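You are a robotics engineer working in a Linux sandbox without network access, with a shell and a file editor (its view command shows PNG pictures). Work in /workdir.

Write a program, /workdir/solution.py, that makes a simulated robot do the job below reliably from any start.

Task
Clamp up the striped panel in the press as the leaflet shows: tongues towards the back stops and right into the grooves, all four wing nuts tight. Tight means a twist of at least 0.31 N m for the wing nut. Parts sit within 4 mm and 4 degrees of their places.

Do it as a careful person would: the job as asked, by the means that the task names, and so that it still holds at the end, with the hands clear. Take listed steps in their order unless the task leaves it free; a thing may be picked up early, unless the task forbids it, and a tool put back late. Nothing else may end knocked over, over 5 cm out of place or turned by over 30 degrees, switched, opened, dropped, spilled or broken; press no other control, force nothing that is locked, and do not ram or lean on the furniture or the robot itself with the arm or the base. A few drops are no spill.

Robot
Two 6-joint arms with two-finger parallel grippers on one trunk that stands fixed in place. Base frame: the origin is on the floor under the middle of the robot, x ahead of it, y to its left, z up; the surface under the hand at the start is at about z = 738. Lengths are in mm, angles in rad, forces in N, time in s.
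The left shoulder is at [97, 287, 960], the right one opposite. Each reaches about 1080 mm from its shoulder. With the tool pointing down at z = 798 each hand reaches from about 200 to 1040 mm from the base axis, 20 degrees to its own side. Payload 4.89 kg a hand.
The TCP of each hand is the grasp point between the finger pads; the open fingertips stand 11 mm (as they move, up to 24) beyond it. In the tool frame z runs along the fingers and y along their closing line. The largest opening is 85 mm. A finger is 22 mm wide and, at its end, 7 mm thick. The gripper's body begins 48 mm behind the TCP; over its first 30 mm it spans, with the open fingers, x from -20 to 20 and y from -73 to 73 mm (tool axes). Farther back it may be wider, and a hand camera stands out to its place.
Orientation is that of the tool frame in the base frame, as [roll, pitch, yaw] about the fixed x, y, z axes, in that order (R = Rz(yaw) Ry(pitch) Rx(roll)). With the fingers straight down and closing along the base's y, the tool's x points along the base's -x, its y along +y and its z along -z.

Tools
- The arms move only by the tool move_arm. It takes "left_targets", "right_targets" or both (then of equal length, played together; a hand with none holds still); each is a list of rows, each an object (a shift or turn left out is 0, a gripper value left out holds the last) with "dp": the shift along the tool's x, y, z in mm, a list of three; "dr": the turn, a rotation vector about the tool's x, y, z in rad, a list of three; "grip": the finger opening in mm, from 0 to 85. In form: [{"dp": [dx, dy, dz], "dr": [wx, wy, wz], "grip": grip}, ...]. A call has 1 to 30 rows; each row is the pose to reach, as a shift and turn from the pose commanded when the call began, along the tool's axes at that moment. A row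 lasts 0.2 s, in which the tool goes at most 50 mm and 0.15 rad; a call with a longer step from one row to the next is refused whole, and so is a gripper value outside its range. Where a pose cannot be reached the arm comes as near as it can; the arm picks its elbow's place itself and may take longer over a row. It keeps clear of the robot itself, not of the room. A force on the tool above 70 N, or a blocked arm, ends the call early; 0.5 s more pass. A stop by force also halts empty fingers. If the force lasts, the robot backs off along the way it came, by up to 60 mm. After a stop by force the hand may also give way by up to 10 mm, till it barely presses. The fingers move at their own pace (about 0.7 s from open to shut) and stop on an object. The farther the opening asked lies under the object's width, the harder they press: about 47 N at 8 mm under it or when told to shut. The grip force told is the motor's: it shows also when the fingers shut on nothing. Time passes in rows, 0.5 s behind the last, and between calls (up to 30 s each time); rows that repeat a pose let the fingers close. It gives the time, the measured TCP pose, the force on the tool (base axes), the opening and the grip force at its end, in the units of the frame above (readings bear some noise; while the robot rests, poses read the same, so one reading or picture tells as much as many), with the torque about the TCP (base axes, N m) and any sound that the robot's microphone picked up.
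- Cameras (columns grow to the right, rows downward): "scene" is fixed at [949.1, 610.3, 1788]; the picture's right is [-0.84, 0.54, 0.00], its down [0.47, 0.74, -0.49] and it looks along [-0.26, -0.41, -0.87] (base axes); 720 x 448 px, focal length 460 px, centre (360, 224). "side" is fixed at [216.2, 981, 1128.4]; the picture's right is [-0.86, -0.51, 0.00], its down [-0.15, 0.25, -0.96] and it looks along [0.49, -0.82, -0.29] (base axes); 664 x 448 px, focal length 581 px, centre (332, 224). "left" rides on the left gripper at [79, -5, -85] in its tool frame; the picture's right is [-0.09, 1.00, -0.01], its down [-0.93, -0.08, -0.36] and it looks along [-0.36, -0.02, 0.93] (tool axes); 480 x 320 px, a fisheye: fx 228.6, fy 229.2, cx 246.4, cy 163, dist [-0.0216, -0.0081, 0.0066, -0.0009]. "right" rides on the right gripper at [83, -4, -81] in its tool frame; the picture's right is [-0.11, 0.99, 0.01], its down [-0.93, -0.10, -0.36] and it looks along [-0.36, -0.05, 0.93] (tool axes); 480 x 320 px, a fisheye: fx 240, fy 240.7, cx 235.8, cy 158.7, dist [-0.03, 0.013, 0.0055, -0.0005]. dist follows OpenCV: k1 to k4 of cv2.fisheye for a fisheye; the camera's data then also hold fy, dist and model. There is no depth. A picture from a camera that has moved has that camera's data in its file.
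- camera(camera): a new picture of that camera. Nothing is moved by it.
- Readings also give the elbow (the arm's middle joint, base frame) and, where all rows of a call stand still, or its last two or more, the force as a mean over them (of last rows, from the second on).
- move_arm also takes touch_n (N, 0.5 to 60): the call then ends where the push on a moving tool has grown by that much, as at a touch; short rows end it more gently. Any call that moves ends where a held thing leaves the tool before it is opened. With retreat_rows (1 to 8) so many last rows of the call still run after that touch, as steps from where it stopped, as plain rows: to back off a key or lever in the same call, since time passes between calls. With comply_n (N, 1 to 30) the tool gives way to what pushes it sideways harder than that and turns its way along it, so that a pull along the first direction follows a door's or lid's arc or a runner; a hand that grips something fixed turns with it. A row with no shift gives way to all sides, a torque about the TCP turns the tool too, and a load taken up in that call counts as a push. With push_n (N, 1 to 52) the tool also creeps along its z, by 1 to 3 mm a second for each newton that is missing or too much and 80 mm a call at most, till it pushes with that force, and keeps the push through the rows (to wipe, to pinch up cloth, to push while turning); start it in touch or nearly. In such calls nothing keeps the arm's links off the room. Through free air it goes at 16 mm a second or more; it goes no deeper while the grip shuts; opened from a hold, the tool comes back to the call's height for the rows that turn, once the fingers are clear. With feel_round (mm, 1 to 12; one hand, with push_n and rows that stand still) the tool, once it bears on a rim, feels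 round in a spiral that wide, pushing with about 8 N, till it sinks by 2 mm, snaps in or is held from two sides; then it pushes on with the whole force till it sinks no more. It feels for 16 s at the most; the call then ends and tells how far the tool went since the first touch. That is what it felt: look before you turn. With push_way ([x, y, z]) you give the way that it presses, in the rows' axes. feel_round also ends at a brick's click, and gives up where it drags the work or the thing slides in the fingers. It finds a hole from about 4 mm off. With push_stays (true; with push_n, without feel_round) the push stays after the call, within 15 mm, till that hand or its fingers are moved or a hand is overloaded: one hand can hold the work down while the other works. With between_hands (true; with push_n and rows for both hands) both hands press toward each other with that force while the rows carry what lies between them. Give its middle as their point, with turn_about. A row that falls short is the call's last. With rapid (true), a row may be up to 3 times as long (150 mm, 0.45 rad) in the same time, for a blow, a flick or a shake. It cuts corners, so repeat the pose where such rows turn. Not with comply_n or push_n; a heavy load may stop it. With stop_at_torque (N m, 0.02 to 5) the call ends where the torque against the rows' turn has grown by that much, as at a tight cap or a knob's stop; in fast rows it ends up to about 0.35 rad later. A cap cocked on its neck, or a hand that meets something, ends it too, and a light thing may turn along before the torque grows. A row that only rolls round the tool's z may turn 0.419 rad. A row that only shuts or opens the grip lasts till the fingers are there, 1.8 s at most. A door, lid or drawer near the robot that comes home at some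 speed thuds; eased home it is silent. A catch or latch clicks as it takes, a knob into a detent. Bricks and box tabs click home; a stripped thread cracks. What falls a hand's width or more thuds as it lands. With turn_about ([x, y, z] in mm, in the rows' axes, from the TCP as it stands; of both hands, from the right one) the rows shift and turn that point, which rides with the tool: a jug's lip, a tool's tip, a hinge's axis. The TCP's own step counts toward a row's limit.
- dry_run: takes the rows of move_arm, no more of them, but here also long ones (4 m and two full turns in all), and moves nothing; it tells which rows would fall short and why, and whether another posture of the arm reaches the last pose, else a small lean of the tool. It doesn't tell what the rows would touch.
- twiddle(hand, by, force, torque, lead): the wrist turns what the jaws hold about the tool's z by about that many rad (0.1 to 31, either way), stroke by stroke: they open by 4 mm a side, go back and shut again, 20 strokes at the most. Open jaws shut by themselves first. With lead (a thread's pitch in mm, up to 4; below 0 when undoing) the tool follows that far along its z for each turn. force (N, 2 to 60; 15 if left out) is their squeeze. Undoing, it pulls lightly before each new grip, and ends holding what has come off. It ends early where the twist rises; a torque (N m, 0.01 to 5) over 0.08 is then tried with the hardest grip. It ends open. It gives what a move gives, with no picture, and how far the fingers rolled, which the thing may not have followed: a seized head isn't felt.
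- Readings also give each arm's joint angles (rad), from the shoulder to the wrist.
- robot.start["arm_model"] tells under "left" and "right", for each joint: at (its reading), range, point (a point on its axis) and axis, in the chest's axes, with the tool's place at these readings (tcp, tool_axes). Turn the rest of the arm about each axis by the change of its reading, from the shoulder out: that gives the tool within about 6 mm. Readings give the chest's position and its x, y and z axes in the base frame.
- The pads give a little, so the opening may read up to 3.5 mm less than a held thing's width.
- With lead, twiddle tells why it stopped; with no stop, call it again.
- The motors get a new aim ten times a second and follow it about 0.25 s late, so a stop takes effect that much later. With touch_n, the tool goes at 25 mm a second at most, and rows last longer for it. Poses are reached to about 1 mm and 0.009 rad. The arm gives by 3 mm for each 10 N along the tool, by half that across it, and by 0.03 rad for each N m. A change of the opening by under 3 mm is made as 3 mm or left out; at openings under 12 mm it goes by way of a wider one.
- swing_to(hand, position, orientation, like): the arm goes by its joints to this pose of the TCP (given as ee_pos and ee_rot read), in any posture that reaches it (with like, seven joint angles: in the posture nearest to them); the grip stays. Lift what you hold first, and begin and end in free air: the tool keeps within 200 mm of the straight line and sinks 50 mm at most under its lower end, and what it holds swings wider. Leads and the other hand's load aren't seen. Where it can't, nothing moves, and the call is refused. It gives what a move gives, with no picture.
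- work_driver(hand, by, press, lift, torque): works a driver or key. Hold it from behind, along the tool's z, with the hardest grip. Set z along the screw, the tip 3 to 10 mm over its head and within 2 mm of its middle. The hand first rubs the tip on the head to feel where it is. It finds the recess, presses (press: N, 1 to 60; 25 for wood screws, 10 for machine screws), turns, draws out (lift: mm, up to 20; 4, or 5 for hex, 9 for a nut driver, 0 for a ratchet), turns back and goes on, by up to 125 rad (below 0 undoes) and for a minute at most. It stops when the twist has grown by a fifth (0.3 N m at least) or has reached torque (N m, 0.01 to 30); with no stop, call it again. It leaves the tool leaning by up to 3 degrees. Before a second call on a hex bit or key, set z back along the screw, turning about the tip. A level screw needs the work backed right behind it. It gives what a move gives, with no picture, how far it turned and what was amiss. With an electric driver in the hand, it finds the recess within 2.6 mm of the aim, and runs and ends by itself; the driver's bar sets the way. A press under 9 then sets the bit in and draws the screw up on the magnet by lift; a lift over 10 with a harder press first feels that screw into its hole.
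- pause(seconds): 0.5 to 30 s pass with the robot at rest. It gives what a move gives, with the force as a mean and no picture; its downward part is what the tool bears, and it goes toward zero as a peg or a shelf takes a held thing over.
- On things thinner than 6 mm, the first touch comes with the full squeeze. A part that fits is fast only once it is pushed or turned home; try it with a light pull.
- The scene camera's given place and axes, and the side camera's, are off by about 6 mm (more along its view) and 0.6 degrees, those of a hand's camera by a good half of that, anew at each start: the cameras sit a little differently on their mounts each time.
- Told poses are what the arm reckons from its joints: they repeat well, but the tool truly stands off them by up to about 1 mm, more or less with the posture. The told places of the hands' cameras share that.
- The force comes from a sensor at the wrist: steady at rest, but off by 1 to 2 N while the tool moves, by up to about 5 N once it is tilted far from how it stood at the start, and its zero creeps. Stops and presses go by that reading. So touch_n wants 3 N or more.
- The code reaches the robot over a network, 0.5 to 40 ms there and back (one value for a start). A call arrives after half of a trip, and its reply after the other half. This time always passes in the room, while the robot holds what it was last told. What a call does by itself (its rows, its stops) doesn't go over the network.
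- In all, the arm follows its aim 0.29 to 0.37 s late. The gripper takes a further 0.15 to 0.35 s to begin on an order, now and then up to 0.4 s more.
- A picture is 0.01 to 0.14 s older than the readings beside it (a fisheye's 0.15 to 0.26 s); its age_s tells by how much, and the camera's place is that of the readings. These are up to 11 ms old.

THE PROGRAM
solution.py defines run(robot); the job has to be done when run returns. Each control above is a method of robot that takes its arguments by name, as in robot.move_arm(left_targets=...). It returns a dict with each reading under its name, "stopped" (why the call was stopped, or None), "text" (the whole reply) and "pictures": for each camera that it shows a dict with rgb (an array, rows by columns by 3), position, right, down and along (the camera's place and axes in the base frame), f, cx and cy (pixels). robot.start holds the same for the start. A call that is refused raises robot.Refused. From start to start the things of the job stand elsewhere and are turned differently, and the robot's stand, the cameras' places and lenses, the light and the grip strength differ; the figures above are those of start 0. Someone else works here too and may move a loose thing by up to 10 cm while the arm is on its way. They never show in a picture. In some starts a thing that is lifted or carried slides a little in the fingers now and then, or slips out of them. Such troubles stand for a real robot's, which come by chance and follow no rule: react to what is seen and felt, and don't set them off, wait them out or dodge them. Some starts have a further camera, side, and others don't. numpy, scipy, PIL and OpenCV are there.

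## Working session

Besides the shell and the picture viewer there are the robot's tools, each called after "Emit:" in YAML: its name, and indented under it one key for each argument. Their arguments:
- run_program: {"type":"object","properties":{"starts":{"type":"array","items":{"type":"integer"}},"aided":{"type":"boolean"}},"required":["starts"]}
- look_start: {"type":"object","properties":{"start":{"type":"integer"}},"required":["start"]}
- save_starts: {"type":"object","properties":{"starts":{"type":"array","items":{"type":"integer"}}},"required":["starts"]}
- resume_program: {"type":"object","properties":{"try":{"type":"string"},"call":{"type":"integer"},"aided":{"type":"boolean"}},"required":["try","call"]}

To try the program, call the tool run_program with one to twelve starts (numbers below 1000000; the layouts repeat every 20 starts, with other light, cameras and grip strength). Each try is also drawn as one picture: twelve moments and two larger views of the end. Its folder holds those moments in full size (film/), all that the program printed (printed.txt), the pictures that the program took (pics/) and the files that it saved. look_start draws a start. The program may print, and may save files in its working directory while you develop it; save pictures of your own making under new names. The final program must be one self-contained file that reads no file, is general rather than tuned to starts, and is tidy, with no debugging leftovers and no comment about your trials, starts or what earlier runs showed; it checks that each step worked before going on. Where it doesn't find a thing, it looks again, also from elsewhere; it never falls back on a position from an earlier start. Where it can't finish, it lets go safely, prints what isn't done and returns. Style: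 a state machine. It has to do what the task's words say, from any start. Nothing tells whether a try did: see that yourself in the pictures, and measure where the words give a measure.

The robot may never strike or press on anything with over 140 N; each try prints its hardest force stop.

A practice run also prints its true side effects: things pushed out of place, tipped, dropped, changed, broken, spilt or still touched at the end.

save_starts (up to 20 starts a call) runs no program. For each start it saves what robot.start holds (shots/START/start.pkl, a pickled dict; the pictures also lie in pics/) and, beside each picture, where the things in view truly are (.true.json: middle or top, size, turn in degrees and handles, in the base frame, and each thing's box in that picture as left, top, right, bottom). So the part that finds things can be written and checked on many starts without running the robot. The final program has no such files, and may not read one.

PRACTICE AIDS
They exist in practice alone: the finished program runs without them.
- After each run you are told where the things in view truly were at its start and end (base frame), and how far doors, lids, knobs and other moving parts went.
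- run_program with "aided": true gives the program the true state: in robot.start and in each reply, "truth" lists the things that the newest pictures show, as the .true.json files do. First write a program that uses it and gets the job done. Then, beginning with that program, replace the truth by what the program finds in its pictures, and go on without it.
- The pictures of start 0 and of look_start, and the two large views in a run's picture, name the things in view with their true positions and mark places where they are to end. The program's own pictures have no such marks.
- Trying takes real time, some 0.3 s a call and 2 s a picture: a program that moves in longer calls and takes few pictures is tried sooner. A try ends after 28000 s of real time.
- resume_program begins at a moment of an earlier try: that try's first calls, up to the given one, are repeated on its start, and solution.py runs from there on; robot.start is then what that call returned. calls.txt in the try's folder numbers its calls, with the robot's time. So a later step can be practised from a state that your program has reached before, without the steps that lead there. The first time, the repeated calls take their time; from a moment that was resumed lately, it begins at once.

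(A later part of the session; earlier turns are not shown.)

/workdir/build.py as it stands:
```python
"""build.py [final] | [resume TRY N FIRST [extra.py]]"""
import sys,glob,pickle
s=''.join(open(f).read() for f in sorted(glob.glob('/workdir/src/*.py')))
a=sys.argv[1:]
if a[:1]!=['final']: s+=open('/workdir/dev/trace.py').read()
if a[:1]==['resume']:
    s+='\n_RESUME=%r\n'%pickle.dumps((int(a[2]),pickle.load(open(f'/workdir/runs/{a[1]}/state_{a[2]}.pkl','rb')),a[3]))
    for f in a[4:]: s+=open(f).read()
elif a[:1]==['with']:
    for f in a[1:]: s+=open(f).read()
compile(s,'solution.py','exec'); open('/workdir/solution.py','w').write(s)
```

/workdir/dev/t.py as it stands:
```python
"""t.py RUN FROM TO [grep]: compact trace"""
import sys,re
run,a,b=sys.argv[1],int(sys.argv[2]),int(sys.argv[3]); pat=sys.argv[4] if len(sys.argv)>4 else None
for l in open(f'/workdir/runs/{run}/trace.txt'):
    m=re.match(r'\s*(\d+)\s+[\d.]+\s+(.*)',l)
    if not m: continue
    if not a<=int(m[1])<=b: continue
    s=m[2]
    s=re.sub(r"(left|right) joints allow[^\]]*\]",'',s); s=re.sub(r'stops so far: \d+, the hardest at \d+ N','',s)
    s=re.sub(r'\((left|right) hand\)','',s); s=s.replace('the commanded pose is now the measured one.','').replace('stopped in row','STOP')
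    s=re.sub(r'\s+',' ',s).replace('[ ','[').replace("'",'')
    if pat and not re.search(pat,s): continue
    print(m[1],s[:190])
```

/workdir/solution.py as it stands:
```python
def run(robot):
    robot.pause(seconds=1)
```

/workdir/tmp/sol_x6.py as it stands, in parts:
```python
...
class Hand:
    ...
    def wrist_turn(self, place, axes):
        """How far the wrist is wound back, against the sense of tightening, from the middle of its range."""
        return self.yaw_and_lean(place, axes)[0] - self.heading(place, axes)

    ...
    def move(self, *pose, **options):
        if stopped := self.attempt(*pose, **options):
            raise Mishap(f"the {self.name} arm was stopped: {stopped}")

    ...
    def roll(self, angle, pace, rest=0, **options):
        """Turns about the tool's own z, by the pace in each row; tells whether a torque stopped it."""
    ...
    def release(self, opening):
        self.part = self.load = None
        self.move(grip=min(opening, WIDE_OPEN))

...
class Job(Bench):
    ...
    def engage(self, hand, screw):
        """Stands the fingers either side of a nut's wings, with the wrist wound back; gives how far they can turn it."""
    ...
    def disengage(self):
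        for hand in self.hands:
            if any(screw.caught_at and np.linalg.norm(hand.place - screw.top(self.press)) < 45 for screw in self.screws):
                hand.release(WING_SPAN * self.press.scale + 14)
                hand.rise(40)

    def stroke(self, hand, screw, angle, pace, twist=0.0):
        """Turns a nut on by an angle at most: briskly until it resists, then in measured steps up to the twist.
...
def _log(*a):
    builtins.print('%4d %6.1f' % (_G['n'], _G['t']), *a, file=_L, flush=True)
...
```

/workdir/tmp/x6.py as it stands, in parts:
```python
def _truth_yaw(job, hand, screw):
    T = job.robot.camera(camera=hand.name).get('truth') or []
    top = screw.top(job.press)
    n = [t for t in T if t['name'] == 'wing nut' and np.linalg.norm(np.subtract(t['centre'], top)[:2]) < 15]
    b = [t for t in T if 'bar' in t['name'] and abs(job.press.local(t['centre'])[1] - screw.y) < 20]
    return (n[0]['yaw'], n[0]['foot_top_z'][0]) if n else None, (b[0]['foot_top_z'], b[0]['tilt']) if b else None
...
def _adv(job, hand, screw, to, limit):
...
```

```bash
cd /workdir && grep -n "feel_round" runs/022_start92/trace.txt runs/024_start92/trace.txt | cut -c1-60; python3 dev/t.py 022_start92 394 410 | cut -c1-200; echo; python3 dev/t.py 024_start92 329 345 | cut -c1-200; grep -i "sound\|click\|crack\|thud" runs/02[1-4]_start92/trace.txt | cut -c1-250 | head; sed -n 1,60p dev/trace.py
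```

```text
runs/022_start92/trace.txt:22:  65  115.9    . r 2 {'push_n'
runs/022_start92/trace.txt:207: 232  335.6    . r 2 {'push_n
runs/022_start92/trace.txt:392: 399  549.1    . r 2 {'push_n
runs/024_start92/trace.txt:23: 334  630.2    . r 2 {'push_n'
runs/024_start92/trace.txt:528: 834 1181.0    . r 2 {'push_n
runs/024_start92/trace.txt:1031:1332 1750.5    . l 2 {'push_
runs/024_start92/trace.txt:1406:1702 2158.8    . r 2 {'push_
394 . r 3 [-115.39 81.54 121.26] F [0.3 0.8 -0.1] Tz 0.03 gap 19.5 
395 . r 2 [-115.39 81.64 121.26] F [0.3 0.5 0. ] Tz 0.03 gap 19.5 
396 . r 2 [-116.99 81.77 121.26] F [1. 0.4 -0.3] Tz 0.03 gap 19.5 
397 . r 2 [-116.18 82.36 121.26] F [0.6 0.4 -0.4] Tz 0.02 gap 19.5 
398 . r 8 {touch_n: 3} [-116.38 81.96 114.06] F [0.5 0.4 1.4] Tz 0.02 gap 19.5 STOP 6 : the force on the tool changed by as much as was asked; the commanded pose now l
398 lower -1.08
399 . r 2 {push_n: 6, feel_round: 4, push_way: [-0.012619827398166826, -0.00352259577071055, 0.999914161953653]} [-116.38 81.96 114.06] F [1.3 1.3 1.5] Tz 0.01 gap 19.5 the right tool went since
400 . r 8 [-116.68 82.26 113.86] F [2.9 4.1 -0.4] Tz 0.05 gap 19.5 
401 . r 6 {touch_n: 4} [-116.68 82.36 113.86] F [0.7 1.5 0.1] Tz 0.0 gap 19.5 STOP 4 : the force on the tool changed by as much as was asked; the commanded pose now l
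402 . r 1 [-115.89 81.65 113.96] F [0.8 0.8 0.5] Tz 0.0 gap 34.0 
403 . r 1 [-115.89 81.65 113.96] F [1. 0.8 0.4] Tz 0.01 gap 58.0 
404 . r 8 [-116.19 81.46 113.86] F [0.9 0.9 0.1] Tz 0.0 gap 58.0 
405 . r 1 [-115.78 82.15 120.06] F [0.2 0.4 0.2] Tz 0.0 gap 58.0 
406 . r 2 [-115.78 82.25 120.06] F [0.4 0.5 0.2] Tz 0.0 gap 24.0 
407 . r 2 [-115.78 82.25 120.16] F [0.6 0.7 -0.2] Tz -0.01 gap 24.0 
408 . r 10 {stop_at_torque: 0.23666666666666664} [-116.07 82.45 119.96] F [0.7 1.1 0.5] Tz 0.03 gap 24.5 
408 stroke front left adv 3.14 half turns 1.00 twist 0.00
409 MARK front left 1.0 (15.0, 834.0)
410 . r 1 [-116.07 82.45 119.96] F [0.6 1.1 0.3] Tz -0.01 gap 58.0 

329 . r 3 [-115.42 79.94 118.26] F [0.5 0.1 0.4] Tz 0.02 gap 19.5 
330 . r 2 [-117.41 80.38 118.16] F [0.5 0.6 0.3] Tz 0.02 gap 19.5 
331 . r 2 [-117.41 80.38 118.16] F [0.3 0.1 0.3] Tz 0.02 gap 19.5 
332 . r 2 [-117.31 80.38 118.16] F [0.4 0.2 0.3] Tz 0.03 gap 19.5 
333 . r 6 {touch_n: 3} [-118.11 80.79 113.36] F [0.4 0.4 1.1] Tz 0.02 gap 19.5 STOP 4 : the force on the tool changed by as much as was asked; the commanded pose now l
333 lower -1.2
334 . r 2 {push_n: 6, feel_round: 4, push_way: [-0.011348791297268722, -0.00243211702305293, 0.9999326426029292]} [-118.11 80.79 113.36] F [0.3 -0.6 1.2] Tz 0.01 gap 19.5 the right tool went sin
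335 . r 8 [-118.48 82.2 113.16] F [0. 1.3 0.1] Tz 0.04 gap 19.5 
336 . r 6 {touch_n: 4} [-118.48 82.2 113.26] F [0.1 -0.1 -1.2] Tz 0.04 gap 19.5 STOP 4 : the force on the tool changed by as much as was asked; the commanded pose now l
337 . r 1 [-118.48 82.2 113.26] F [0.5 -0.3 0.1] Tz 0.02 gap 34.0 
338 . r 1 [-118.48 82.2 113.26] F [0.3 0.1 0.2] Tz 0.01 gap 58.0 
339 . r 8 [-118.28 82.09 113.16] F [0.6 0.2 0.6] Tz 0.01 gap 58.0 
340 . r 1 [-116.18 82.26 120.26] F [-0.2 0.1 0. ] Tz 0.0 gap 58.0 
341 . r 2 [-116.08 82.25 120.26] F [0. 0.1 0.2] Tz 0.0 gap 24.0 
342 . r 2 [-116.18 82.26 120.26] F [0.3 -0.2 -0.1] Tz 0.0 gap 24.0 
343 . r 10 {stop_at_torque: 0.23666666666666664} [-115.67 82.55 119.96] F [0.1 -0.1 0.1] Tz 0.05 gap 24.5 
343 stroke front left adv 3.14 half turns 1.00 twist 0.00
345 . r 1 [-115.67 82.55 119.96] F [0.4 0.4 -0.2] Tz 0.0 gap 58.0 


# ---- development tracing
import sys, pickle, time, traceback, builtins
np.set_printoptions(precision=2, suppress=True, linewidth=220)
_L = open('trace.txt', 'w'); _G = {'t': 0, 'n': 0, 'job': None, 'views': []}
def _log(*a):
    builtins.print('%4d %6.1f' % (_G['n'], _G['t']), *a, file=_L, flush=True)
def print(*a):
    _log('PRINT', *a); builtins.print('[%d]' % _G['n'], *[str(x)[:70] for x in a])
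def _rel(p):
    j = _G['job']
    return np.asarray(p) if not (j and j.press) else (np.asarray(p) - j.press.place) @ j.press.axes
class _Robot:
    def __init__(s, r): s.r = r; s.start = r.start; s.Refused = r.Refused
    def __getattr__(s, k):
        def f(**kw):
            o = getattr(s.r, k)(**kw); _G['n'] += 1; _G['t'] = o.get('time', _G['t'])
            ex = [l for l in o['text'].split('\n') if l and not l.startswith(('time', 'left_', 'right_', 'chest'))]
            if k != 'camera':
                h = 'left' if 'left_targets' in kw or kw.get('hand') == 'left' else 'right'
                _log('   .', h[0], len(kw.get(h + '_targets', ())), {a: b for a, b in kw.items() if 'targets' not in a} or '', _rel(o[h + '_ee_pos']), 'F', np.array(o[h + '_force']), 'Tz', o[h + '_ft_torque'][2], 'gap', o[h + '_finger_gap'], ' '.join(e[:110] for e in ex if not e.startswith(('stops so far', 'left joints', 'right joints'))))
            return o
        return f
def _wrap(cls, name, after=None, before=None):
    f = getattr(cls, name)
    @functools.wraps(f)
    def g(self, *a, **k):
        if before: before(self, *a, **k)
        r = f(self, *a, **k)
        if after: _log(name, after(self, r, *a, **k))
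        return r
    setattr(cls, name, g)
def _b(b): return '%s %.1f' % (_rel(b.place), np.degrees(b.yaw))
def _snap(name):
    def f(j):
        _log('STATE', name)
        rb = j.robot
        for o in (j, *j.hands): o.robot = None
        try: pickle.dump(_pack(j), open('state_%d.pkl' % _G['n'], 'wb'))
        finally:
            for o in (j, *j.hands): o.robot = rb
    return f
_SH = {k: v for k, v in globals().items() if isinstance(v, Shape)}
def _pack(o, memo=None):
    memo = {} if memo is None else memo
    if isinstance(o, Shape): return {'@shape': [k for k, v in _SH.items() if v is o][0]}
    if isinstance(o, (list, tuple)): return [_pack(x, memo) for x in o]
    if type(o).__name__ in ('Job', 'Hand', 'Body', 'Part', 'Screw', 'Grasp'):
        if id(o) not in memo:
            memo[id(o)] = d = {'@cls': type(o).__name__}; d.update({k: _pack(v, memo) for k, v in vars(o).items()})
        return memo[id(o)]
    return o
def _unpack(o, memo):
    if isinstance(o, list): return [_unpack(x, memo) for x in o]
    if isinstance(o, dict) and '@shape' in o: return _SH[o['@shape']]
    if isinstance(o, dict) and '@cls' in o:
        if id(o) not in memo:
            memo[id(o)] = x = object.__new__(globals()[o['@cls']]); vars(x).update({k: _unpack(v, memo) for k, v in o.items() if k != '@cls'})
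        return memo[id(o)]
```

```bash
cd /workdir && python3 dev/t.py 024_start92 1469 1481 | cut -c1-170; python3 dev/t.py 024_start92 1839 1851 | cut -c1-170; echo; grep -n "left the tool" runs/02[123]_start92/trace.txt | cut -c1-150; python3 dev/t.py 023_start92 795 896 | grep -v "MARK" | awk '/Tz/ {for(i=1;i<=NF;i++) if($i=="Tz" && ($(i+1)>0.1)) print}' | cut -c1-100
```

```text
1469 . l 2 [115.96 82.36 112.36] F [-0.1 0.3 1. ] Tz 0.01 gap 24.5 
1470 . l 3 [116.47 82.66 112.26] F [1.8 0.7 0.3] Tz 0.06 gap 24.5 
1471 . l 3 [117.28 83.04 112.06] F [4.8 2.6 0.4] Tz 0.21 gap 25.2 
1472 . l 3 [117.28 83.04 112.06] F [6.5 2.2 -0.3] Tz 0.35 gap 25.5 
1473 . l 3 [117.38 83.14 111.96] F [6.3 2.1 -0.4] Tz 0.51 gap 25.5 
1474 . l 3 [117.37 82.94 112.06] F [6.3 1.5 0.8] Tz 0.6 gap 25.2 
1475 . l 3 [116.16 82.16 112.26] F [0.3 0.3 0.5] Tz 0.03 gap 25.2 STOP 3 : the held thing left the tool; the commanded pose is now the measured one
1476 . l 3 [117.05 81.64 112.36] F [4.9 -1.9 1. ] Tz 0.49 gap 25.2 
1477 . l 3 [117.05 81.74 112.36] F [2.5 -2.7 0.5] Tz 0.92 gap 25.5 
1478 . l 3 [116.95 81.75 112.36] F [2.7 -1.8 0.8] Tz 1.13 gap 25.5 
1479 . l 3 [116.85 81.85 112.36] F [2.7 -2.7 1.2] Tz 1.29 gap 25.5 
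1480 MARK back left 10.52 ((55.0, 828.0), ([805.0, 829.0], 0)) 0.20 0.34 0.50 0.59 0.02 0.48 0.91 1.12 1.28
1481 . l 1 [116.27 82.56 112.06] F [-0.3 0.6 0.6] Tz 0.02 gap 57.5 
1839 . r 2 [115.64 -80.96 114.36] F [-0.2 1.2 -0.5] Tz -0.04 gap 24.5 
1840 . r 3 [115.64 -81.06 114.36] F [-0.2 0.8 -0.4] Tz -0.03 gap 24.5 
1841 . r 3 [116.16 -80.17 114.56] F [2.4 3.4 -0.6] Tz 0.17 gap 25.2 
1842 . r 3 [116.36 -79.97 114.56] F [3.5 3.4 -0.6] Tz 0.35 gap 25.2 
1843 . r 3 [116.56 -79.97 114.56] F [2.7 2.9 -0.1] Tz 0.27 gap 25.5 
1844 . r 3 [116.14 -81.07 115.06] F [0.6 1.4 -0.2] Tz -0.01 gap 24.5 STOP 3 : the held thing left the tool; the commanded pose is now the measured one
1845 . r 3 [116.95 -80.58 114.86] F [2.4 2.9 -0.7] Tz 0.23 gap 25.2 
1846 . r 3 [116.95 -80.48 114.76] F [3.1 3.1 -1. ] Tz 0.75 gap 25.5 
1847 . r 3 [117.06 -80.38 114.76] F [4.3 3.6 -0.4] Tz 0.88 gap 26.0 
1848 . r 3 [117.26 -80.39 114.76] F [3.2 3.1 -0.5] Tz 1.12 gap 26.0 
1849 . r 3 [117.36 -80.39 114.86] F [3. 0.1 0.3] Tz 1.18 gap 26.5 
1850 MARK back right 10.51 ((-92.0, 828.0), ([805.0, 829.0], 0)) 0.21 0.39 0.31 0.03 0.27 0.79 0.92g26.0 1.16g26.0 1.22g26.5
1851 . r 1 [117.35 -80.49 114.76] F [0.1 0.5 -0.3] Tz -0.04 gap 58.0 

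runs/021_start92/trace.txt:211: 788 1296.6    . l 3  [117.45  81.44 113.96] F [ 3.5 -2.1  0.5] Tz 0.41 gap 26.8 stopped in row 3 (left hand): the held
runs/021_start92/trace.txt:260: 836 1346.3    . l 3  [-116.09   81.75  113.76] F [ 0.4 -0.1  0.2] Tz -0.01 gap 33.2 stopped in row 3 (left hand): the 
runs/023_start92/trace.txt:608:1175 1953.0    . l 3  [117.47  82.54 112.56] F [ 0.2 -0.3  0.5] Tz 0.02 gap 24.0 stopped in row 3 (left hand): the held
802 . l 3 [117.47 82.84 113.16] F [0.1 0. 0.9] Tz 0.14 gap 24.5 
803 . l 3 [117.47 82.84 113.16] F [0. 0.1 0.8] Tz 0.21 gap 24.5 
804 . l 3 [117.47 82.84 113.16] F [-0.2 -0.1 1. ] Tz 0.3 gap 24.8 
805 . l 3 [117.47 82.84 113.06] F [0. 0.1 0.8] Tz 0.4 gap 24.8 
806 . l 3 [117.47 82.84 113.06] F [-0.1 -0.8 1. ] Tz 0.48 gap 25.2 
807 . l 3 [117.37 82.84 113.06] F [0.2 0.4 1. ] Tz 0.62 gap 25.2 
808 . l 3 [117.37 82.84 113.06] F [-0.5 -0.8 1. ] Tz 0.69 gap 25.2 
816 . l 3 [-114.99 81.43 114.26] F [-1.2 -1.3 1.3] Tz 0.21 gap 24.5 
817 . l 3 [-115. 81.13 114.16] F [-1.7 -2.8 0.6] Tz 0.31 gap 24.5 
818 . l 3 [-115. 81.13 114.16] F [-1.6 -3.2 0.7] Tz 0.38 gap 24.8 
819 . l 3 [-115.2 81.04 114.16] F [-2.2 -4.1 0.5] Tz 0.42 gap 24.8 
820 . l 3 [-115.2 81.04 114.16] F [-2.2 -3.1 0.7] Tz 0.42 gap 24.8 
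821 . l 3 [-115.4 81.04 114.06] F [-3.4 -3.5 0.7] Tz 0.43 gap 24.8 
822 . l 3 [-115.4 81.04 114.06] F [-5.2 -1.4 0.5] Tz 0.45 gap 24.8 
823 . l 3 [-115.5 81.34 114.16] F [-4.6 -1.1 1.4] Tz 0.5 gap 25.2 
824 . l 3 [-115.6 81.34 114.16] F [-4.3 -1.8 0.9] Tz 0.53 gap 25.2 
825 . l 3 [-115.79 81.45 114.16] F [-5.3 -0.7 1.9] Tz 0.56 gap 25.2 
826 . l 3 [-115.89 81.45 114.06] F [-7. -4. 2.3] Tz 0.57 gap 25.2 
834 . l 3 [117.16 82.24 112.66] F [0. -0.1 1.3] Tz 0.36 gap 25.5 
835 . l 3 [117.16 82.34 112.66] F [-0.4 -0.9 1.6] Tz 0.99 gap 26.5 
836 . l 3 [117.06 82.34 112.66] F [1.4 1.6 1.4] Tz 1.04 gap 26.5 
837 . l 3 [117.06 82.44 112.66] F [0.3 -0.7 0.4] Tz 1.51 gap 26.8 
838 . l 3 [117.07 82.54 112.56] F [-0.8 -2.1 0.5] Tz 1.57 gap 27.5 
839 . l 3 [116.96 82.45 112.56] F [-0.4 -1.6 1.2] Tz 1.74 gap 28.0 
840 . l 3 [116.97 82.55 112.56] F [-2.4 -1.5 1.2] Tz 1.76 gap 28.5 
841 . l 3 [116.97 82.65 112.56] F [1.1 -0.3 1.1] Tz 1.94 gap 28.5 
842 . l 3 [117.07 82.64 112.46] F [-3.4 -0.7 3.2] Tz 1.93 gap 28.8 
843 . l 3 [117.07 82.64 112.46] F [1.9 -0.9 0.7] Tz 2.21 gap 29.2 
851 . l 3 [-115.48 82.34 113.66] F [-4.4 2.5 1.7] Tz 0.42 gap 25.2 
852 . l 3 [-115.48 82.34 113.66] F [-4.5 -1. 0.4] Tz 0.97 gap 25.5 
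853 . l 3 [-115.58 82.34 113.66] F [-4.4 -1.4 1.5] Tz 1.03 gap 26.0 
854 . l 3 [-115.37 82.44 113.56] F [-3.2 0.1 1.6] Tz 0.83 gap 26.0 
855 . l 3 [-115.47 82.44 113.56] F [-2.8 1.6 1.3] Tz 1.03 gap 26.0 
856 . l 3 [-115.47 82.44 113.56] F [-4. 1.5 2.9] Tz 1.08 gap 26.0 
857 . l 3 [-115.47 82.44 113.56] F [-1.6 2. 0.8] Tz 1.05 gap 26.0 
858 . l 3 [-115.47 82.54 113.56] F [-5. 0.1 1.7] Tz 1.08 gap 26.0 
859 . l 3 [-115.47 82.54 113.56] F [-8.2 -0.2 2.5] Tz 1.24 gap 26.0 
860 . l 3 [-115.47 82.54 113.46] F [-6.7 2. 2.5] Tz 1.23 gap 26.5 
867 . l 3 [-114.77 82.63 113.76] F [-1.9 2.4 -0.3] Tz 0.8 gap 25.5 
868 . l 3 [-114.77 82.63 113.66] F [-1.2 1.8 0.1] Tz 1.19 gap 25.5 
869 . l 3 [-114.67 82.53 113.66] F [-5.1 3. 4.6] Tz 0.99 gap 26.0 
870 . l 3 [-114.68 82.43 113.56] F [-4.7 2.6 3. ] Tz 1.11 gap 26.5 
871 . l 3 [-114.68 82.43 113.56] F [-1.5 2.4 0.7] Tz 1.48 gap 26.8 
872 . l 3 [-114.58 82.33 113.46] F [-6. 2.5 0.1] Tz 1.5 gap 27.2 
873 . l 3 [-114.48 82.32 113.46] F [-7.1 3.1 3.9] Tz 1.5 gap 27.5 
874 . l 3 [-114.58 82.23 113.46] F [-4.6 2.2 0.5] Tz 1.6 gap 28.0 
875 . l 3 [-114.68 82.13 113.36] F [3.5 -2.3 0.3] Tz 1.49 gap 28.0 
876 . l 3 [-114.58 82.13 113.36] F [-1.3 -1.5 0.7] Tz 2.88 gap 28.8 
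882 . l 3 [-114.38 81.92 113.66] F [-0.7 0.4 2.3] Tz 0.58 gap 25.2 
883 . l 3 [-114.29 81.82 113.56] F [-1.9 -0.9 1.1] Tz 2.02 gap 27.2 
884 . l 3 [-114.19 81.82 113.26] F [1.5 -2.6 0.5] Tz 3.16 gap 30.0 
891 . l 3 [116.37 82.56 112.16] F [-1.3 2. 1.1] Tz 0.43 gap 24.8 
892 . l 3 [116.57 82.85 112.16] F [-1.6 -0.8 1.4] Tz 1.33 gap 26.5 
893 . l 3 [116.67 82.85 112.06] F [3.4 -0.6 0.8] Tz 2.07 gap 28.0 
894 . l 3 [116.77 82.85 111.96] F [3.3 -0.7 0.1] Tz 2.79 gap 29.2 
```

```bash
cd /workdir
sed '/^def exp/,$d' tmp/x6.py > tmp/x7.py && cat >> tmp/x7.py <<'EOF'
def _back(job, hand, screw, n):
    for k in range(n):
        job.engage(hand, screw); hand.roll(0.68, 0.3)
        hand.release(58); w = hand.wrist_turn(hand.aim, hand.aim_axes)
        hand.roll(-0.68 + (PI if w + 0.68 - PI > -2.9 else 0), 0.4); hand.move(grip=24, rest=1)
        start = hand.aim_axes; hand.roll(-min(3.0, 2.7 - hand.wrist_turn(hand.aim, hand.aim_axes)), 0.3, rest=2)
        a = hand.wrist_turn(hand.place, start) - hand.wrist_turn(hand.place, hand.axes) + job.BACKLASH
        screw.turned += a; screw.yaw -= a; screw.twist = 0
    _log('MARK back', screw.name, '%.2f' % (screw.turned / PI), _truth_yaw(job, hand, screw))
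def _to(job, hand, screw, to):
    while screw.turned < to * PI - 0.05 and not screw.twist: job.stroke(hand, screw, to * PI - screw.turned, 0.3)
    _log('MARK to', screw.name, '%.2f' % (screw.turned / PI), _truth_yaw(job, hand, screw))
def exp(job):
    job.misfits = []
    bl, fl, br, fr = job.screws
    for hand, screw, to in ((job.left, bl, 10.1), (job.left, fl, 10.5), (job.right, br, 10.5), (job.right, fr, 11.3)):
        _to(job, hand, screw, to); _back(job, hand, screw, 3)
    for hand, pair in ((job.right, (fr, br)), (job.left, (bl, fl))):
        for s in pair: _to(job, hand, s, 10.0)
        todo = list(pair)
        for to in np.arange(10.3, 13, 0.2):
            for s in list(todo):
                if _adv(job, hand, s, to, 3.8): todo.remove(s)
        job.disengage()
    return job.withdraw
EOF
python3 build.py resume 020_start92 585 exp tmp/x7.py
```

```text
(no output)
```

Emit:
resume_program:
  try: "020_start92"
  call: 585
  aided: true

```text
start 92: the program ran to its end; ended at 1957 s after 573 calls; force stops 0; side effects: none; picture: runs/026_start92/film.png
truly, at the start (base frame, mm): grooved pine stave middle [565.0, 374.0, 758.0], turned -166.0 degrees; walnut stave middle [606.0, 525.0, 758.0], turned -5.0 degrees; middle pine stave middle [693.0, 297.0, 758.0], turned 5.0 degrees; walnut stave middle [550.0, -130.0, 758.0], turned 174.0 degrees; tongued pine stave middle [696.0, -58.0, 758.0], turned -172.0 degrees; red clamp bar middle [673.0, 458.0, 759.0], turned 179.0 degrees; red clamp bar middle [555.0, 631.0, 759.0], turned -173.0 degrees; wing nut middle [508.0, -231.0, 760.0], turned -41.0 degrees; wing nut middle [584.0, -218.0, 760.0], turned 21.0 degrees; wing nut middle [562.0, -310.0, 760.0], turned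 -109.0 degrees; wing nut middle [626.0, -292.0, 760.0], turned 9.0 degrees
truly, at the end (base frame, mm): grooved pine stave middle [724.0, 103.0, 795.0], turned -89.0 degrees; walnut stave middle [627.0, 101.0, 795.0], turned -89.0 degrees; middle pine stave middle [660.0, 101.0, 795.0], turned -89.0 degrees; walnut stave middle [693.0, 101.0, 795.0], turned -89.0 degrees; tongued pine stave middle [594.0, 100.0, 795.0], turned -89.0 degrees; red clamp bar middle [650.0, 184.0, 817.0], turned -179.0 degrees; red clamp bar middle [653.0, 20.0, 817.0], turned -178.0 degrees; wing nut middle [767.0, 187.0, 840.0], turned 126.0 degrees; wing nut middle [534.0, 182.0, 840.0], turned -172.0 degrees; wing nut middle [770.0, 22.0, 840.0], turned -177.0 degrees; wing nut middle [538.0, 17.0, 840.0], turned 168.0 degrees
[1158] Not done: only 0 of 5 staves are home, only 0 of 4 nuts are tight.
```

```bash
cd /workdir && grep MARK runs/026_start92/trace.txt | cut -c1-260; grep "left the tool" runs/026_start92/trace.txt | cut -c1-100
```

```text
 612 1107.2 MARK to back left 10.10 ((-24.0, 829.0), ([806.0, 828.0], 0))
 640 1150.7 MARK back back left 7.88 ((12.0, 830.0), ([806.0, 828.0], 0))
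 666 1194.8 MARK to front left 10.50 ((-47.0, 828.0), ([805.0, 829.0], 0))
 694 1240.6 MARK back front left 8.28 ((-11.0, 830.0), ([806.0, 828.0], 0))
 721 1290.3 MARK to back right 10.50 ((112.0, 828.0), ([805.0, 831.0], 1))
 749 1335.6 MARK back back right 8.34 ((142.0, 829.0), ([806.0, 829.0], 0))
 781 1391.8 MARK to front right 10.81 ((-123.0, 828.0), ([805.0, 830.0], 0))
 809 1434.5 MARK back front right 8.62 ((-81.0, 829.0), ([806.0, 829.0], 0))
 822 1453.0 MARK to front right 10.00 ((32.0, 829.0), ([806.0, 829.0], 0))
 836 1478.9 MARK to back right 10.00 ((-158.0, 828.0), ([806.0, 828.0], 0))
 854 1502.9 MARK front right 10.32 ((-25.0, 828.0), ([806.0, 828.0], 0)) 0.04 0.05 0.03 0.05 0.05 0.05 0.04 0.05 0.05 0.05 0.05
 868 1523.4 MARK back right 10.16 ((-178.0, 828.0), ([806.0, 828.0], 0)) 0.02 0.03 0.05 0.05 0.68 2.56g27.2 4.21g28.8
 883 1547.2 MARK front right 10.52 ((-59.0, 828.0), ([806.0, 828.0], 0)) 0.07 0.08 0.10 0.12 0.16 0.24 0.28
 896 1562.2 MARK front right 10.70 ((-91.0, 828.0), ([806.0, 828.0], 0)) 0.31 0.45 0.54 0.74 0.84 0.94 1.10
 910 1580.3 MARK front right 10.91 ((-126.0, 828.0), ([806.0, 828.0], 0)) 0.68 1.15 1.30g26.0 1.40g26.0 1.26g26.5 1.36g27.2 1.76g27.5 1.90g28.0
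 924 1598.0 MARK front right 11.11 ((-159.0, 828.0), ([806.0, 828.0], 0)) 1.23g26.5 1.53g27.2 2.23g28.0 2.22g28.8 2.35g29.2 2.51g29.5 2.69g30.0 2.74g30.5
 938 1616.6 MARK front right 11.30 ((169.0, 828.0), ([806.0, 828.0], 0)) 1.49g27.2 2.75g28.5 3.03g29.5 3.22g30.8 3.07g31.2 2.87g31.5 3.68g32.0 3.84g32.5
 959 1654.9 MARK to back left 10.00 ((-5.0, 829.0), ([806.0, 828.0], 0))
 973 1677.5 MARK to front left 9.99 ((39.0, 829.0), ([806.0, 828.0], 0))
 991 1704.7 MARK back left 10.32 ((-64.0, 828.0), ([806.0, 828.0], 0)) 0.03 0.03 0.03 0.03 0.04 0.04 0.04 0.02 0.02 0.04 0.04
1009 1731.4 MARK front left 10.31 ((-16.0, 828.0), ([806.0, 828.0], 0)) 0.04 0.03 0.03 0.00 0.05 0.04 0.03 0.03 0.04 0.00 0.00
1023 1753.4 MARK back left 10.51 ((-98.0, 828.0), ([806.0, 828.0], 0)) 0.00 0.02 0.04 0.04 0.05 0.08 0.12
1037 1772.5 MARK front left 10.50 ((-46.0, 828.0), ([806.0, 828.0], 0)) 0.00 0.07 0.11 0.13 0.18 0.23 0.30
1052 1795.6 MARK back left 10.73 ((-134.0, 828.0), ([806.0, 828.0], 0)) 0.09 0.32 0.40 0.51 0.61 0.72g26.0 0.90g26.0 0.93g26.0
1067 1817.9 MARK front left 10.72 ((-82.0, 828.0), ([806.0, 828.0], 0)) 0.29 0.50 0.65 0.72 0.84g26.0 1.05g26.0 1.06g26.0 1.37g26.5
1081 1837.9 MARK back left 10.91 ((-163.0, 828.0), ([806.0, 828.0], 0)) 0.73 1.11 1.32g26.0 1.07g26.8 1.23g27.2 1.64g27.5 1.77g28.0
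1096 1862.2 MARK front left 10.93 ((-116.0, 828.0), ([806.0, 828.0], 0)) 0.81 1.26g26.5 1.21g26.8 1.35g27.2 1.70g27.5 2.02g28.0 1.96g28.5 2.24g28.8
1111 1883.1 MARK back left 11.11 ((164.0, 828.0), ([806.0, 828.0], 0)) 1.27g26.0 1.57g27.2 2.10g28.0 2.13g28.8 2.32g29.2 2.46g30.0 2.53g30.5 2.88g30.8
1126 1906.5 MARK front left 11.12 ((-149.0, 828.0), ([806.0, 828.0], 0)) 1.32g26.8 1.66g28.0 2.14g28.8 2.35g29.2 2.69g30.0 2.68g30.5 2.81g30.5 3.04g30.8
1142 1930.2 MARK back left 11.33 ((127.0, 828.0), ([806.0, 828.0], 0)) 1.77g27.2 2.19g28.8 2.82g29.5 2.31g30.8 3.04g31.2 3.42g32.0 3.07g32.0 3.62g32.0 4.28g32.0
1155 1951.6 MARK front left 11.25 ((-171.0, 828.0), ([806.0, 828.0], 0)) 1.63g27.2 2.73g28.5 3.28g29.5 3.25g30.5 3.49g31.2 3.92g31.5
```

```bash
cd /workdir
grep " stroke " runs/020_start92/trace.txt | tail -32 | cut -c1-100; ls runs/020_start92/state_* | sort -t_ -k3 -n | tail -3
```

```text
 567 1029.0 stroke front right adv 3.14 half turns 4.69 twist 0.00
 573 1039.5 stroke front right adv 3.14 half turns 5.69 twist 0.00
 579 1049.9 stroke front right adv 3.14 half turns 6.69 twist 0.00
 585 1059.2 stroke front right adv 0.98 half turns 7.00 twist 0.00
 593 1079.5 stroke back left adv 2.17 half turns 7.69 twist 0.00
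 602 1102.6 stroke front left adv 3.09 half turns 7.99 twist 0.00
 611 1126.1 stroke back left adv 3.14 half turns 8.69 twist 0.00
 620 1149.4 stroke front left adv 3.14 half turns 8.98 twist 0.00
 629 1172.9 stroke back left adv 3.14 half turns 9.69 twist 0.00
 638 1196.3 stroke front left adv 3.13 half turns 9.98 twist 0.00
 647 1219.3 stroke back left adv 2.91 half turns 10.61 twist 0.12
 654 1238.7 stroke front left adv 0.90 half turns 10.27 twist 0.12
 667 1256.4 stroke front left adv 0.62 half turns 10.47 twist 0.26
 675 1272.8 stroke back left adv 0.11 half turns 10.65 twist 0.38
 694 1302.1 stroke front left adv 1.25 half turns 10.86 twist 0.52
 703 1316.4 stroke back left adv 0.02 half turns 10.66 twist 0.92
 713 1332.3 stroke front left adv 0.06 half turns 10.88 twist 0.57
 722 1347.2 stroke back left adv 0.03 half turns 10.66 twist 0.78
 730 1368.1 stroke back right adv 2.14 half turns 7.68 twist 0.00
 737 1386.8 stroke front right adv 2.17 half turns 7.69 twist 0.00
 746 1410.0 stroke back right adv 3.14 half turns 8.68 twist 0.00
 755 1433.3 stroke front right adv 3.14 half turns 8.69 twist 0.00
 764 1456.4 stroke back right adv 3.14 half turns 9.68 twist 0.00
 773 1480.0 stroke front right adv 3.14 half turns 9.69 twist 0.00
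 781 1499.8 stroke back right adv 1.85 half turns 10.27 twist 0.12
 788 1520.7 stroke front right adv 1.97 half turns 10.32 twist 0.12
 801 1539.5 stroke front right adv 0.71 half turns 10.54 twist 0.30
 809 1553.8 stroke back right adv 0.04 half turns 10.28 twist 0.41
 827 1579.6 stroke front right adv 1.05 half turns 10.88 twist 0.55
 835 1595.8 stroke back right adv 0.02 half turns 10.29 twist 0.55
 844 1610.1 stroke front right adv 0.04 half turns 10.89 twist 0.53
 852 1625.8 stroke back right adv 0.01 half turns 10.29 twist 0.56
runs/020_start92/state_585.pkl
runs/020_start92/state_724.pkl
runs/020_start92/state_854.pkl
```

```bash
cd /workdir && sed '/^def exp/,$d' tmp/x7.py > tmp/xlib.py && cp tmp/xlib.py tmp/x8.py && cat >> tmp/x8.py <<'EOF'
def exp(job):
    job.misfits = []
    bl, fl, br, fr = job.screws
    _back(job, job.right, fr, 3)
    _back(job, job.left, fl, 3)
    job.disengage()
    return job.withdraw
EOF
python3 build.py resume 020_start92 854 exp tmp/x8.py
```

```text
(no output)
```

Emit:
resume_program:
  try: "020_start92"
  call: 854
  aided: true

```text
start 92: the program ran to its end; ended at 1735 s after 60 calls; force stops 0; side effects: pp nut2 was turned back after it was tightened; picture: runs/027_start92/film.png
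truly, at the start (base frame, mm): grooved pine stave middle [565.0, 374.0, 758.0], turned -166.0 degrees; walnut stave middle [606.0, 525.0, 758.0], turned -5.0 degrees; middle pine stave middle [693.0, 297.0, 758.0], turned 5.0 degrees; walnut stave middle [550.0, -130.0, 758.0], turned 174.0 degrees; tongued pine stave middle [696.0, -58.0, 758.0], turned -172.0 degrees; red clamp bar middle [673.0, 458.0, 759.0], turned 179.0 degrees; red clamp bar middle [555.0, 631.0, 759.0], turned -173.0 degrees; wing nut middle [508.0, -231.0, 760.0], turned -41.0 degrees; wing nut middle [584.0, -218.0, 760.0], turned 21.0 degrees; wing nut middle [562.0, -310.0, 760.0], turned -109.0 degrees; wing nut middle [626.0, -292.0, 760.0], turned 9.0 degrees
truly, at the end (base frame, mm): grooved pine stave middle [724.0, 103.0, 795.0], turned -89.0 degrees; walnut stave middle [627.0, 101.0, 795.0], turned -89.0 degrees; middle pine stave middle [660.0, 101.0, 795.0], turned -89.0 degrees; walnut stave middle [693.0, 102.0, 795.0], turned -89.0 degrees; tongued pine stave middle [594.0, 100.0, 795.0], turned -89.0 degrees; red clamp bar middle [650.0, 184.0, 817.0], turned -179.0 degrees; red clamp bar middle [654.0, 20.0, 817.0], turned -178.0 degrees; wing nut middle [767.0, 187.0, 840.0], turned -123.0 degrees; wing nut middle [534.0, 182.0, 841.0], turned -79.0 degrees; wing nut middle [770.0, 22.0, 840.0], turned 152.0 degrees; wing nut middle [538.0, 17.0, 841.0], turned -89.0 degrees
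[914] Not done: only 0 of 5 staves are home.
```

```bash
cd /workdir && grep MARK runs/027_start92/trace.txt | cut -c1-260
```

```text
 881 1674.7 MARK back front right 8.68 ((-91.0, 829.0), ([805.0, 829.0], 0))
 911 1727.6 MARK back front left 8.66 ((-79.0, 829.0), ([805.0, 829.0], 0))
```

```bash
cd /workdir && sed -i '/_back(job, job.left, fl, 3)/d' tmp/x8.py && python3 build.py resume 020_start92 854 exp tmp/x8.py
```

```text
(no output)
```

Emit:
resume_program:
  try: "020_start92"
  call: 854
  aided: true

```text
start 92: the program ran to its end; ended at 1683 s after 30 calls; force stops 0; side effects: pp nut4 was turned back after it was tightened; picture: runs/028_start92/film.png
truly, at the start (base frame, mm): grooved pine stave middle [565.0, 374.0, 758.0], turned -166.0 degrees; walnut stave middle [606.0, 525.0, 758.0], turned -5.0 degrees; middle pine stave middle [693.0, 297.0, 758.0], turned 5.0 degrees; walnut stave middle [550.0, -130.0, 758.0], turned 174.0 degrees; tongued pine stave middle [696.0, -58.0, 758.0], turned -172.0 degrees; red clamp bar middle [673.0, 458.0, 759.0], turned 179.0 degrees; red clamp bar middle [555.0, 631.0, 759.0], turned -173.0 degrees; wing nut middle [508.0, -231.0, 760.0], turned -41.0 degrees; wing nut middle [584.0, -218.0, 760.0], turned 21.0 degrees; wing nut middle [562.0, -310.0, 760.0], turned -109.0 degrees; wing nut middle [626.0, -292.0, 760.0], turned 9.0 degrees
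truly, at the end (base frame, mm): grooved pine stave middle [724.0, 103.0, 795.0], turned -89.0 degrees; walnut stave middle [627.0, 101.0, 795.0], turned -89.0 degrees; middle pine stave middle [660.0, 101.0, 795.0], turned -89.0 degrees; walnut stave middle [693.0, 102.0, 795.0], turned -89.0 degrees; tongued pine stave middle [594.0, 100.0, 795.0], turned -89.0 degrees; red clamp bar middle [650.0, 184.0, 817.0], turned -179.0 degrees; red clamp bar middle [654.0, 20.0, 817.0], turned -178.0 degrees; wing nut middle [767.0, 187.0, 840.0], turned -123.0 degrees; wing nut middle [534.0, 182.0, 840.0], turned -113.0 degrees; wing nut middle [770.0, 22.0, 840.0], turned 152.0 degrees; wing nut middle [538.0, 17.0, 841.0], turned -90.0 degrees
[884] Not done: only 0 of 5 staves are home.
```

```bash
cd /workdir
printf 'def run(robot):\n    robot.pause(seconds=1)\n' > solution.py
```

```text
(no output)
```

Emit:
resume_program:
  try: "026_start92"
  call: 809
  aided: true

```text
start 92: the program ran to its end; ended at 1436 s after 1 calls; force stops 0; side effects: pp nut4 is still touched; pp nut1 was turned back after it was tightened; picture: runs/029_start92/film.png
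truly, at the start (base frame, mm): grooved pine stave middle [565.0, 374.0, 758.0], turned -166.0 degrees; walnut stave middle [606.0, 525.0, 758.0], turned -5.0 degrees; middle pine stave middle [693.0, 297.0, 758.0], turned 5.0 degrees; walnut stave middle [550.0, -130.0, 758.0], turned 174.0 degrees; tongued pine stave middle [696.0, -58.0, 758.0], turned -172.0 degrees; red clamp bar middle [673.0, 458.0, 759.0], turned 179.0 degrees; red clamp bar middle [555.0, 631.0, 759.0], turned -173.0 degrees; wing nut middle [508.0, -231.0, 760.0], turned -41.0 degrees; wing nut middle [584.0, -218.0, 760.0], turned 21.0 degrees; wing nut middle [562.0, -310.0, 760.0], turned -109.0 degrees; wing nut middle [626.0, -292.0, 760.0], turned 9.0 degrees
truly, at the end (base frame, mm): grooved pine stave middle [723.0, 103.0, 795.0], turned -89.0 degrees; walnut stave middle [627.0, 101.0, 795.0], turned -89.0 degrees; middle pine stave middle [660.0, 101.0, 795.0], turned -89.0 degrees; walnut stave middle [693.0, 102.0, 795.0], turned -89.0 degrees; tongued pine stave middle [594.0, 100.0, 795.0], turned -89.0 degrees; red clamp bar middle [650.0, 184.0, 817.0], turned -179.0 degrees; red clamp bar middle [653.0, 20.0, 817.0], turned -178.0 degrees; wing nut middle [767.0, 187.0, 842.0], turned 12.0 degrees; wing nut middle [534.0, 182.0, 841.0], turned -11.0 degrees; wing nut middle [770.0, 22.0, 841.0], turned 142.0 degrees; wing nut middle [538.0, 17.0, 841.0], turned -81.0 degrees; panel leaflet middle [987.0, 104.0, 891.0], turned -89.0 degrees
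```

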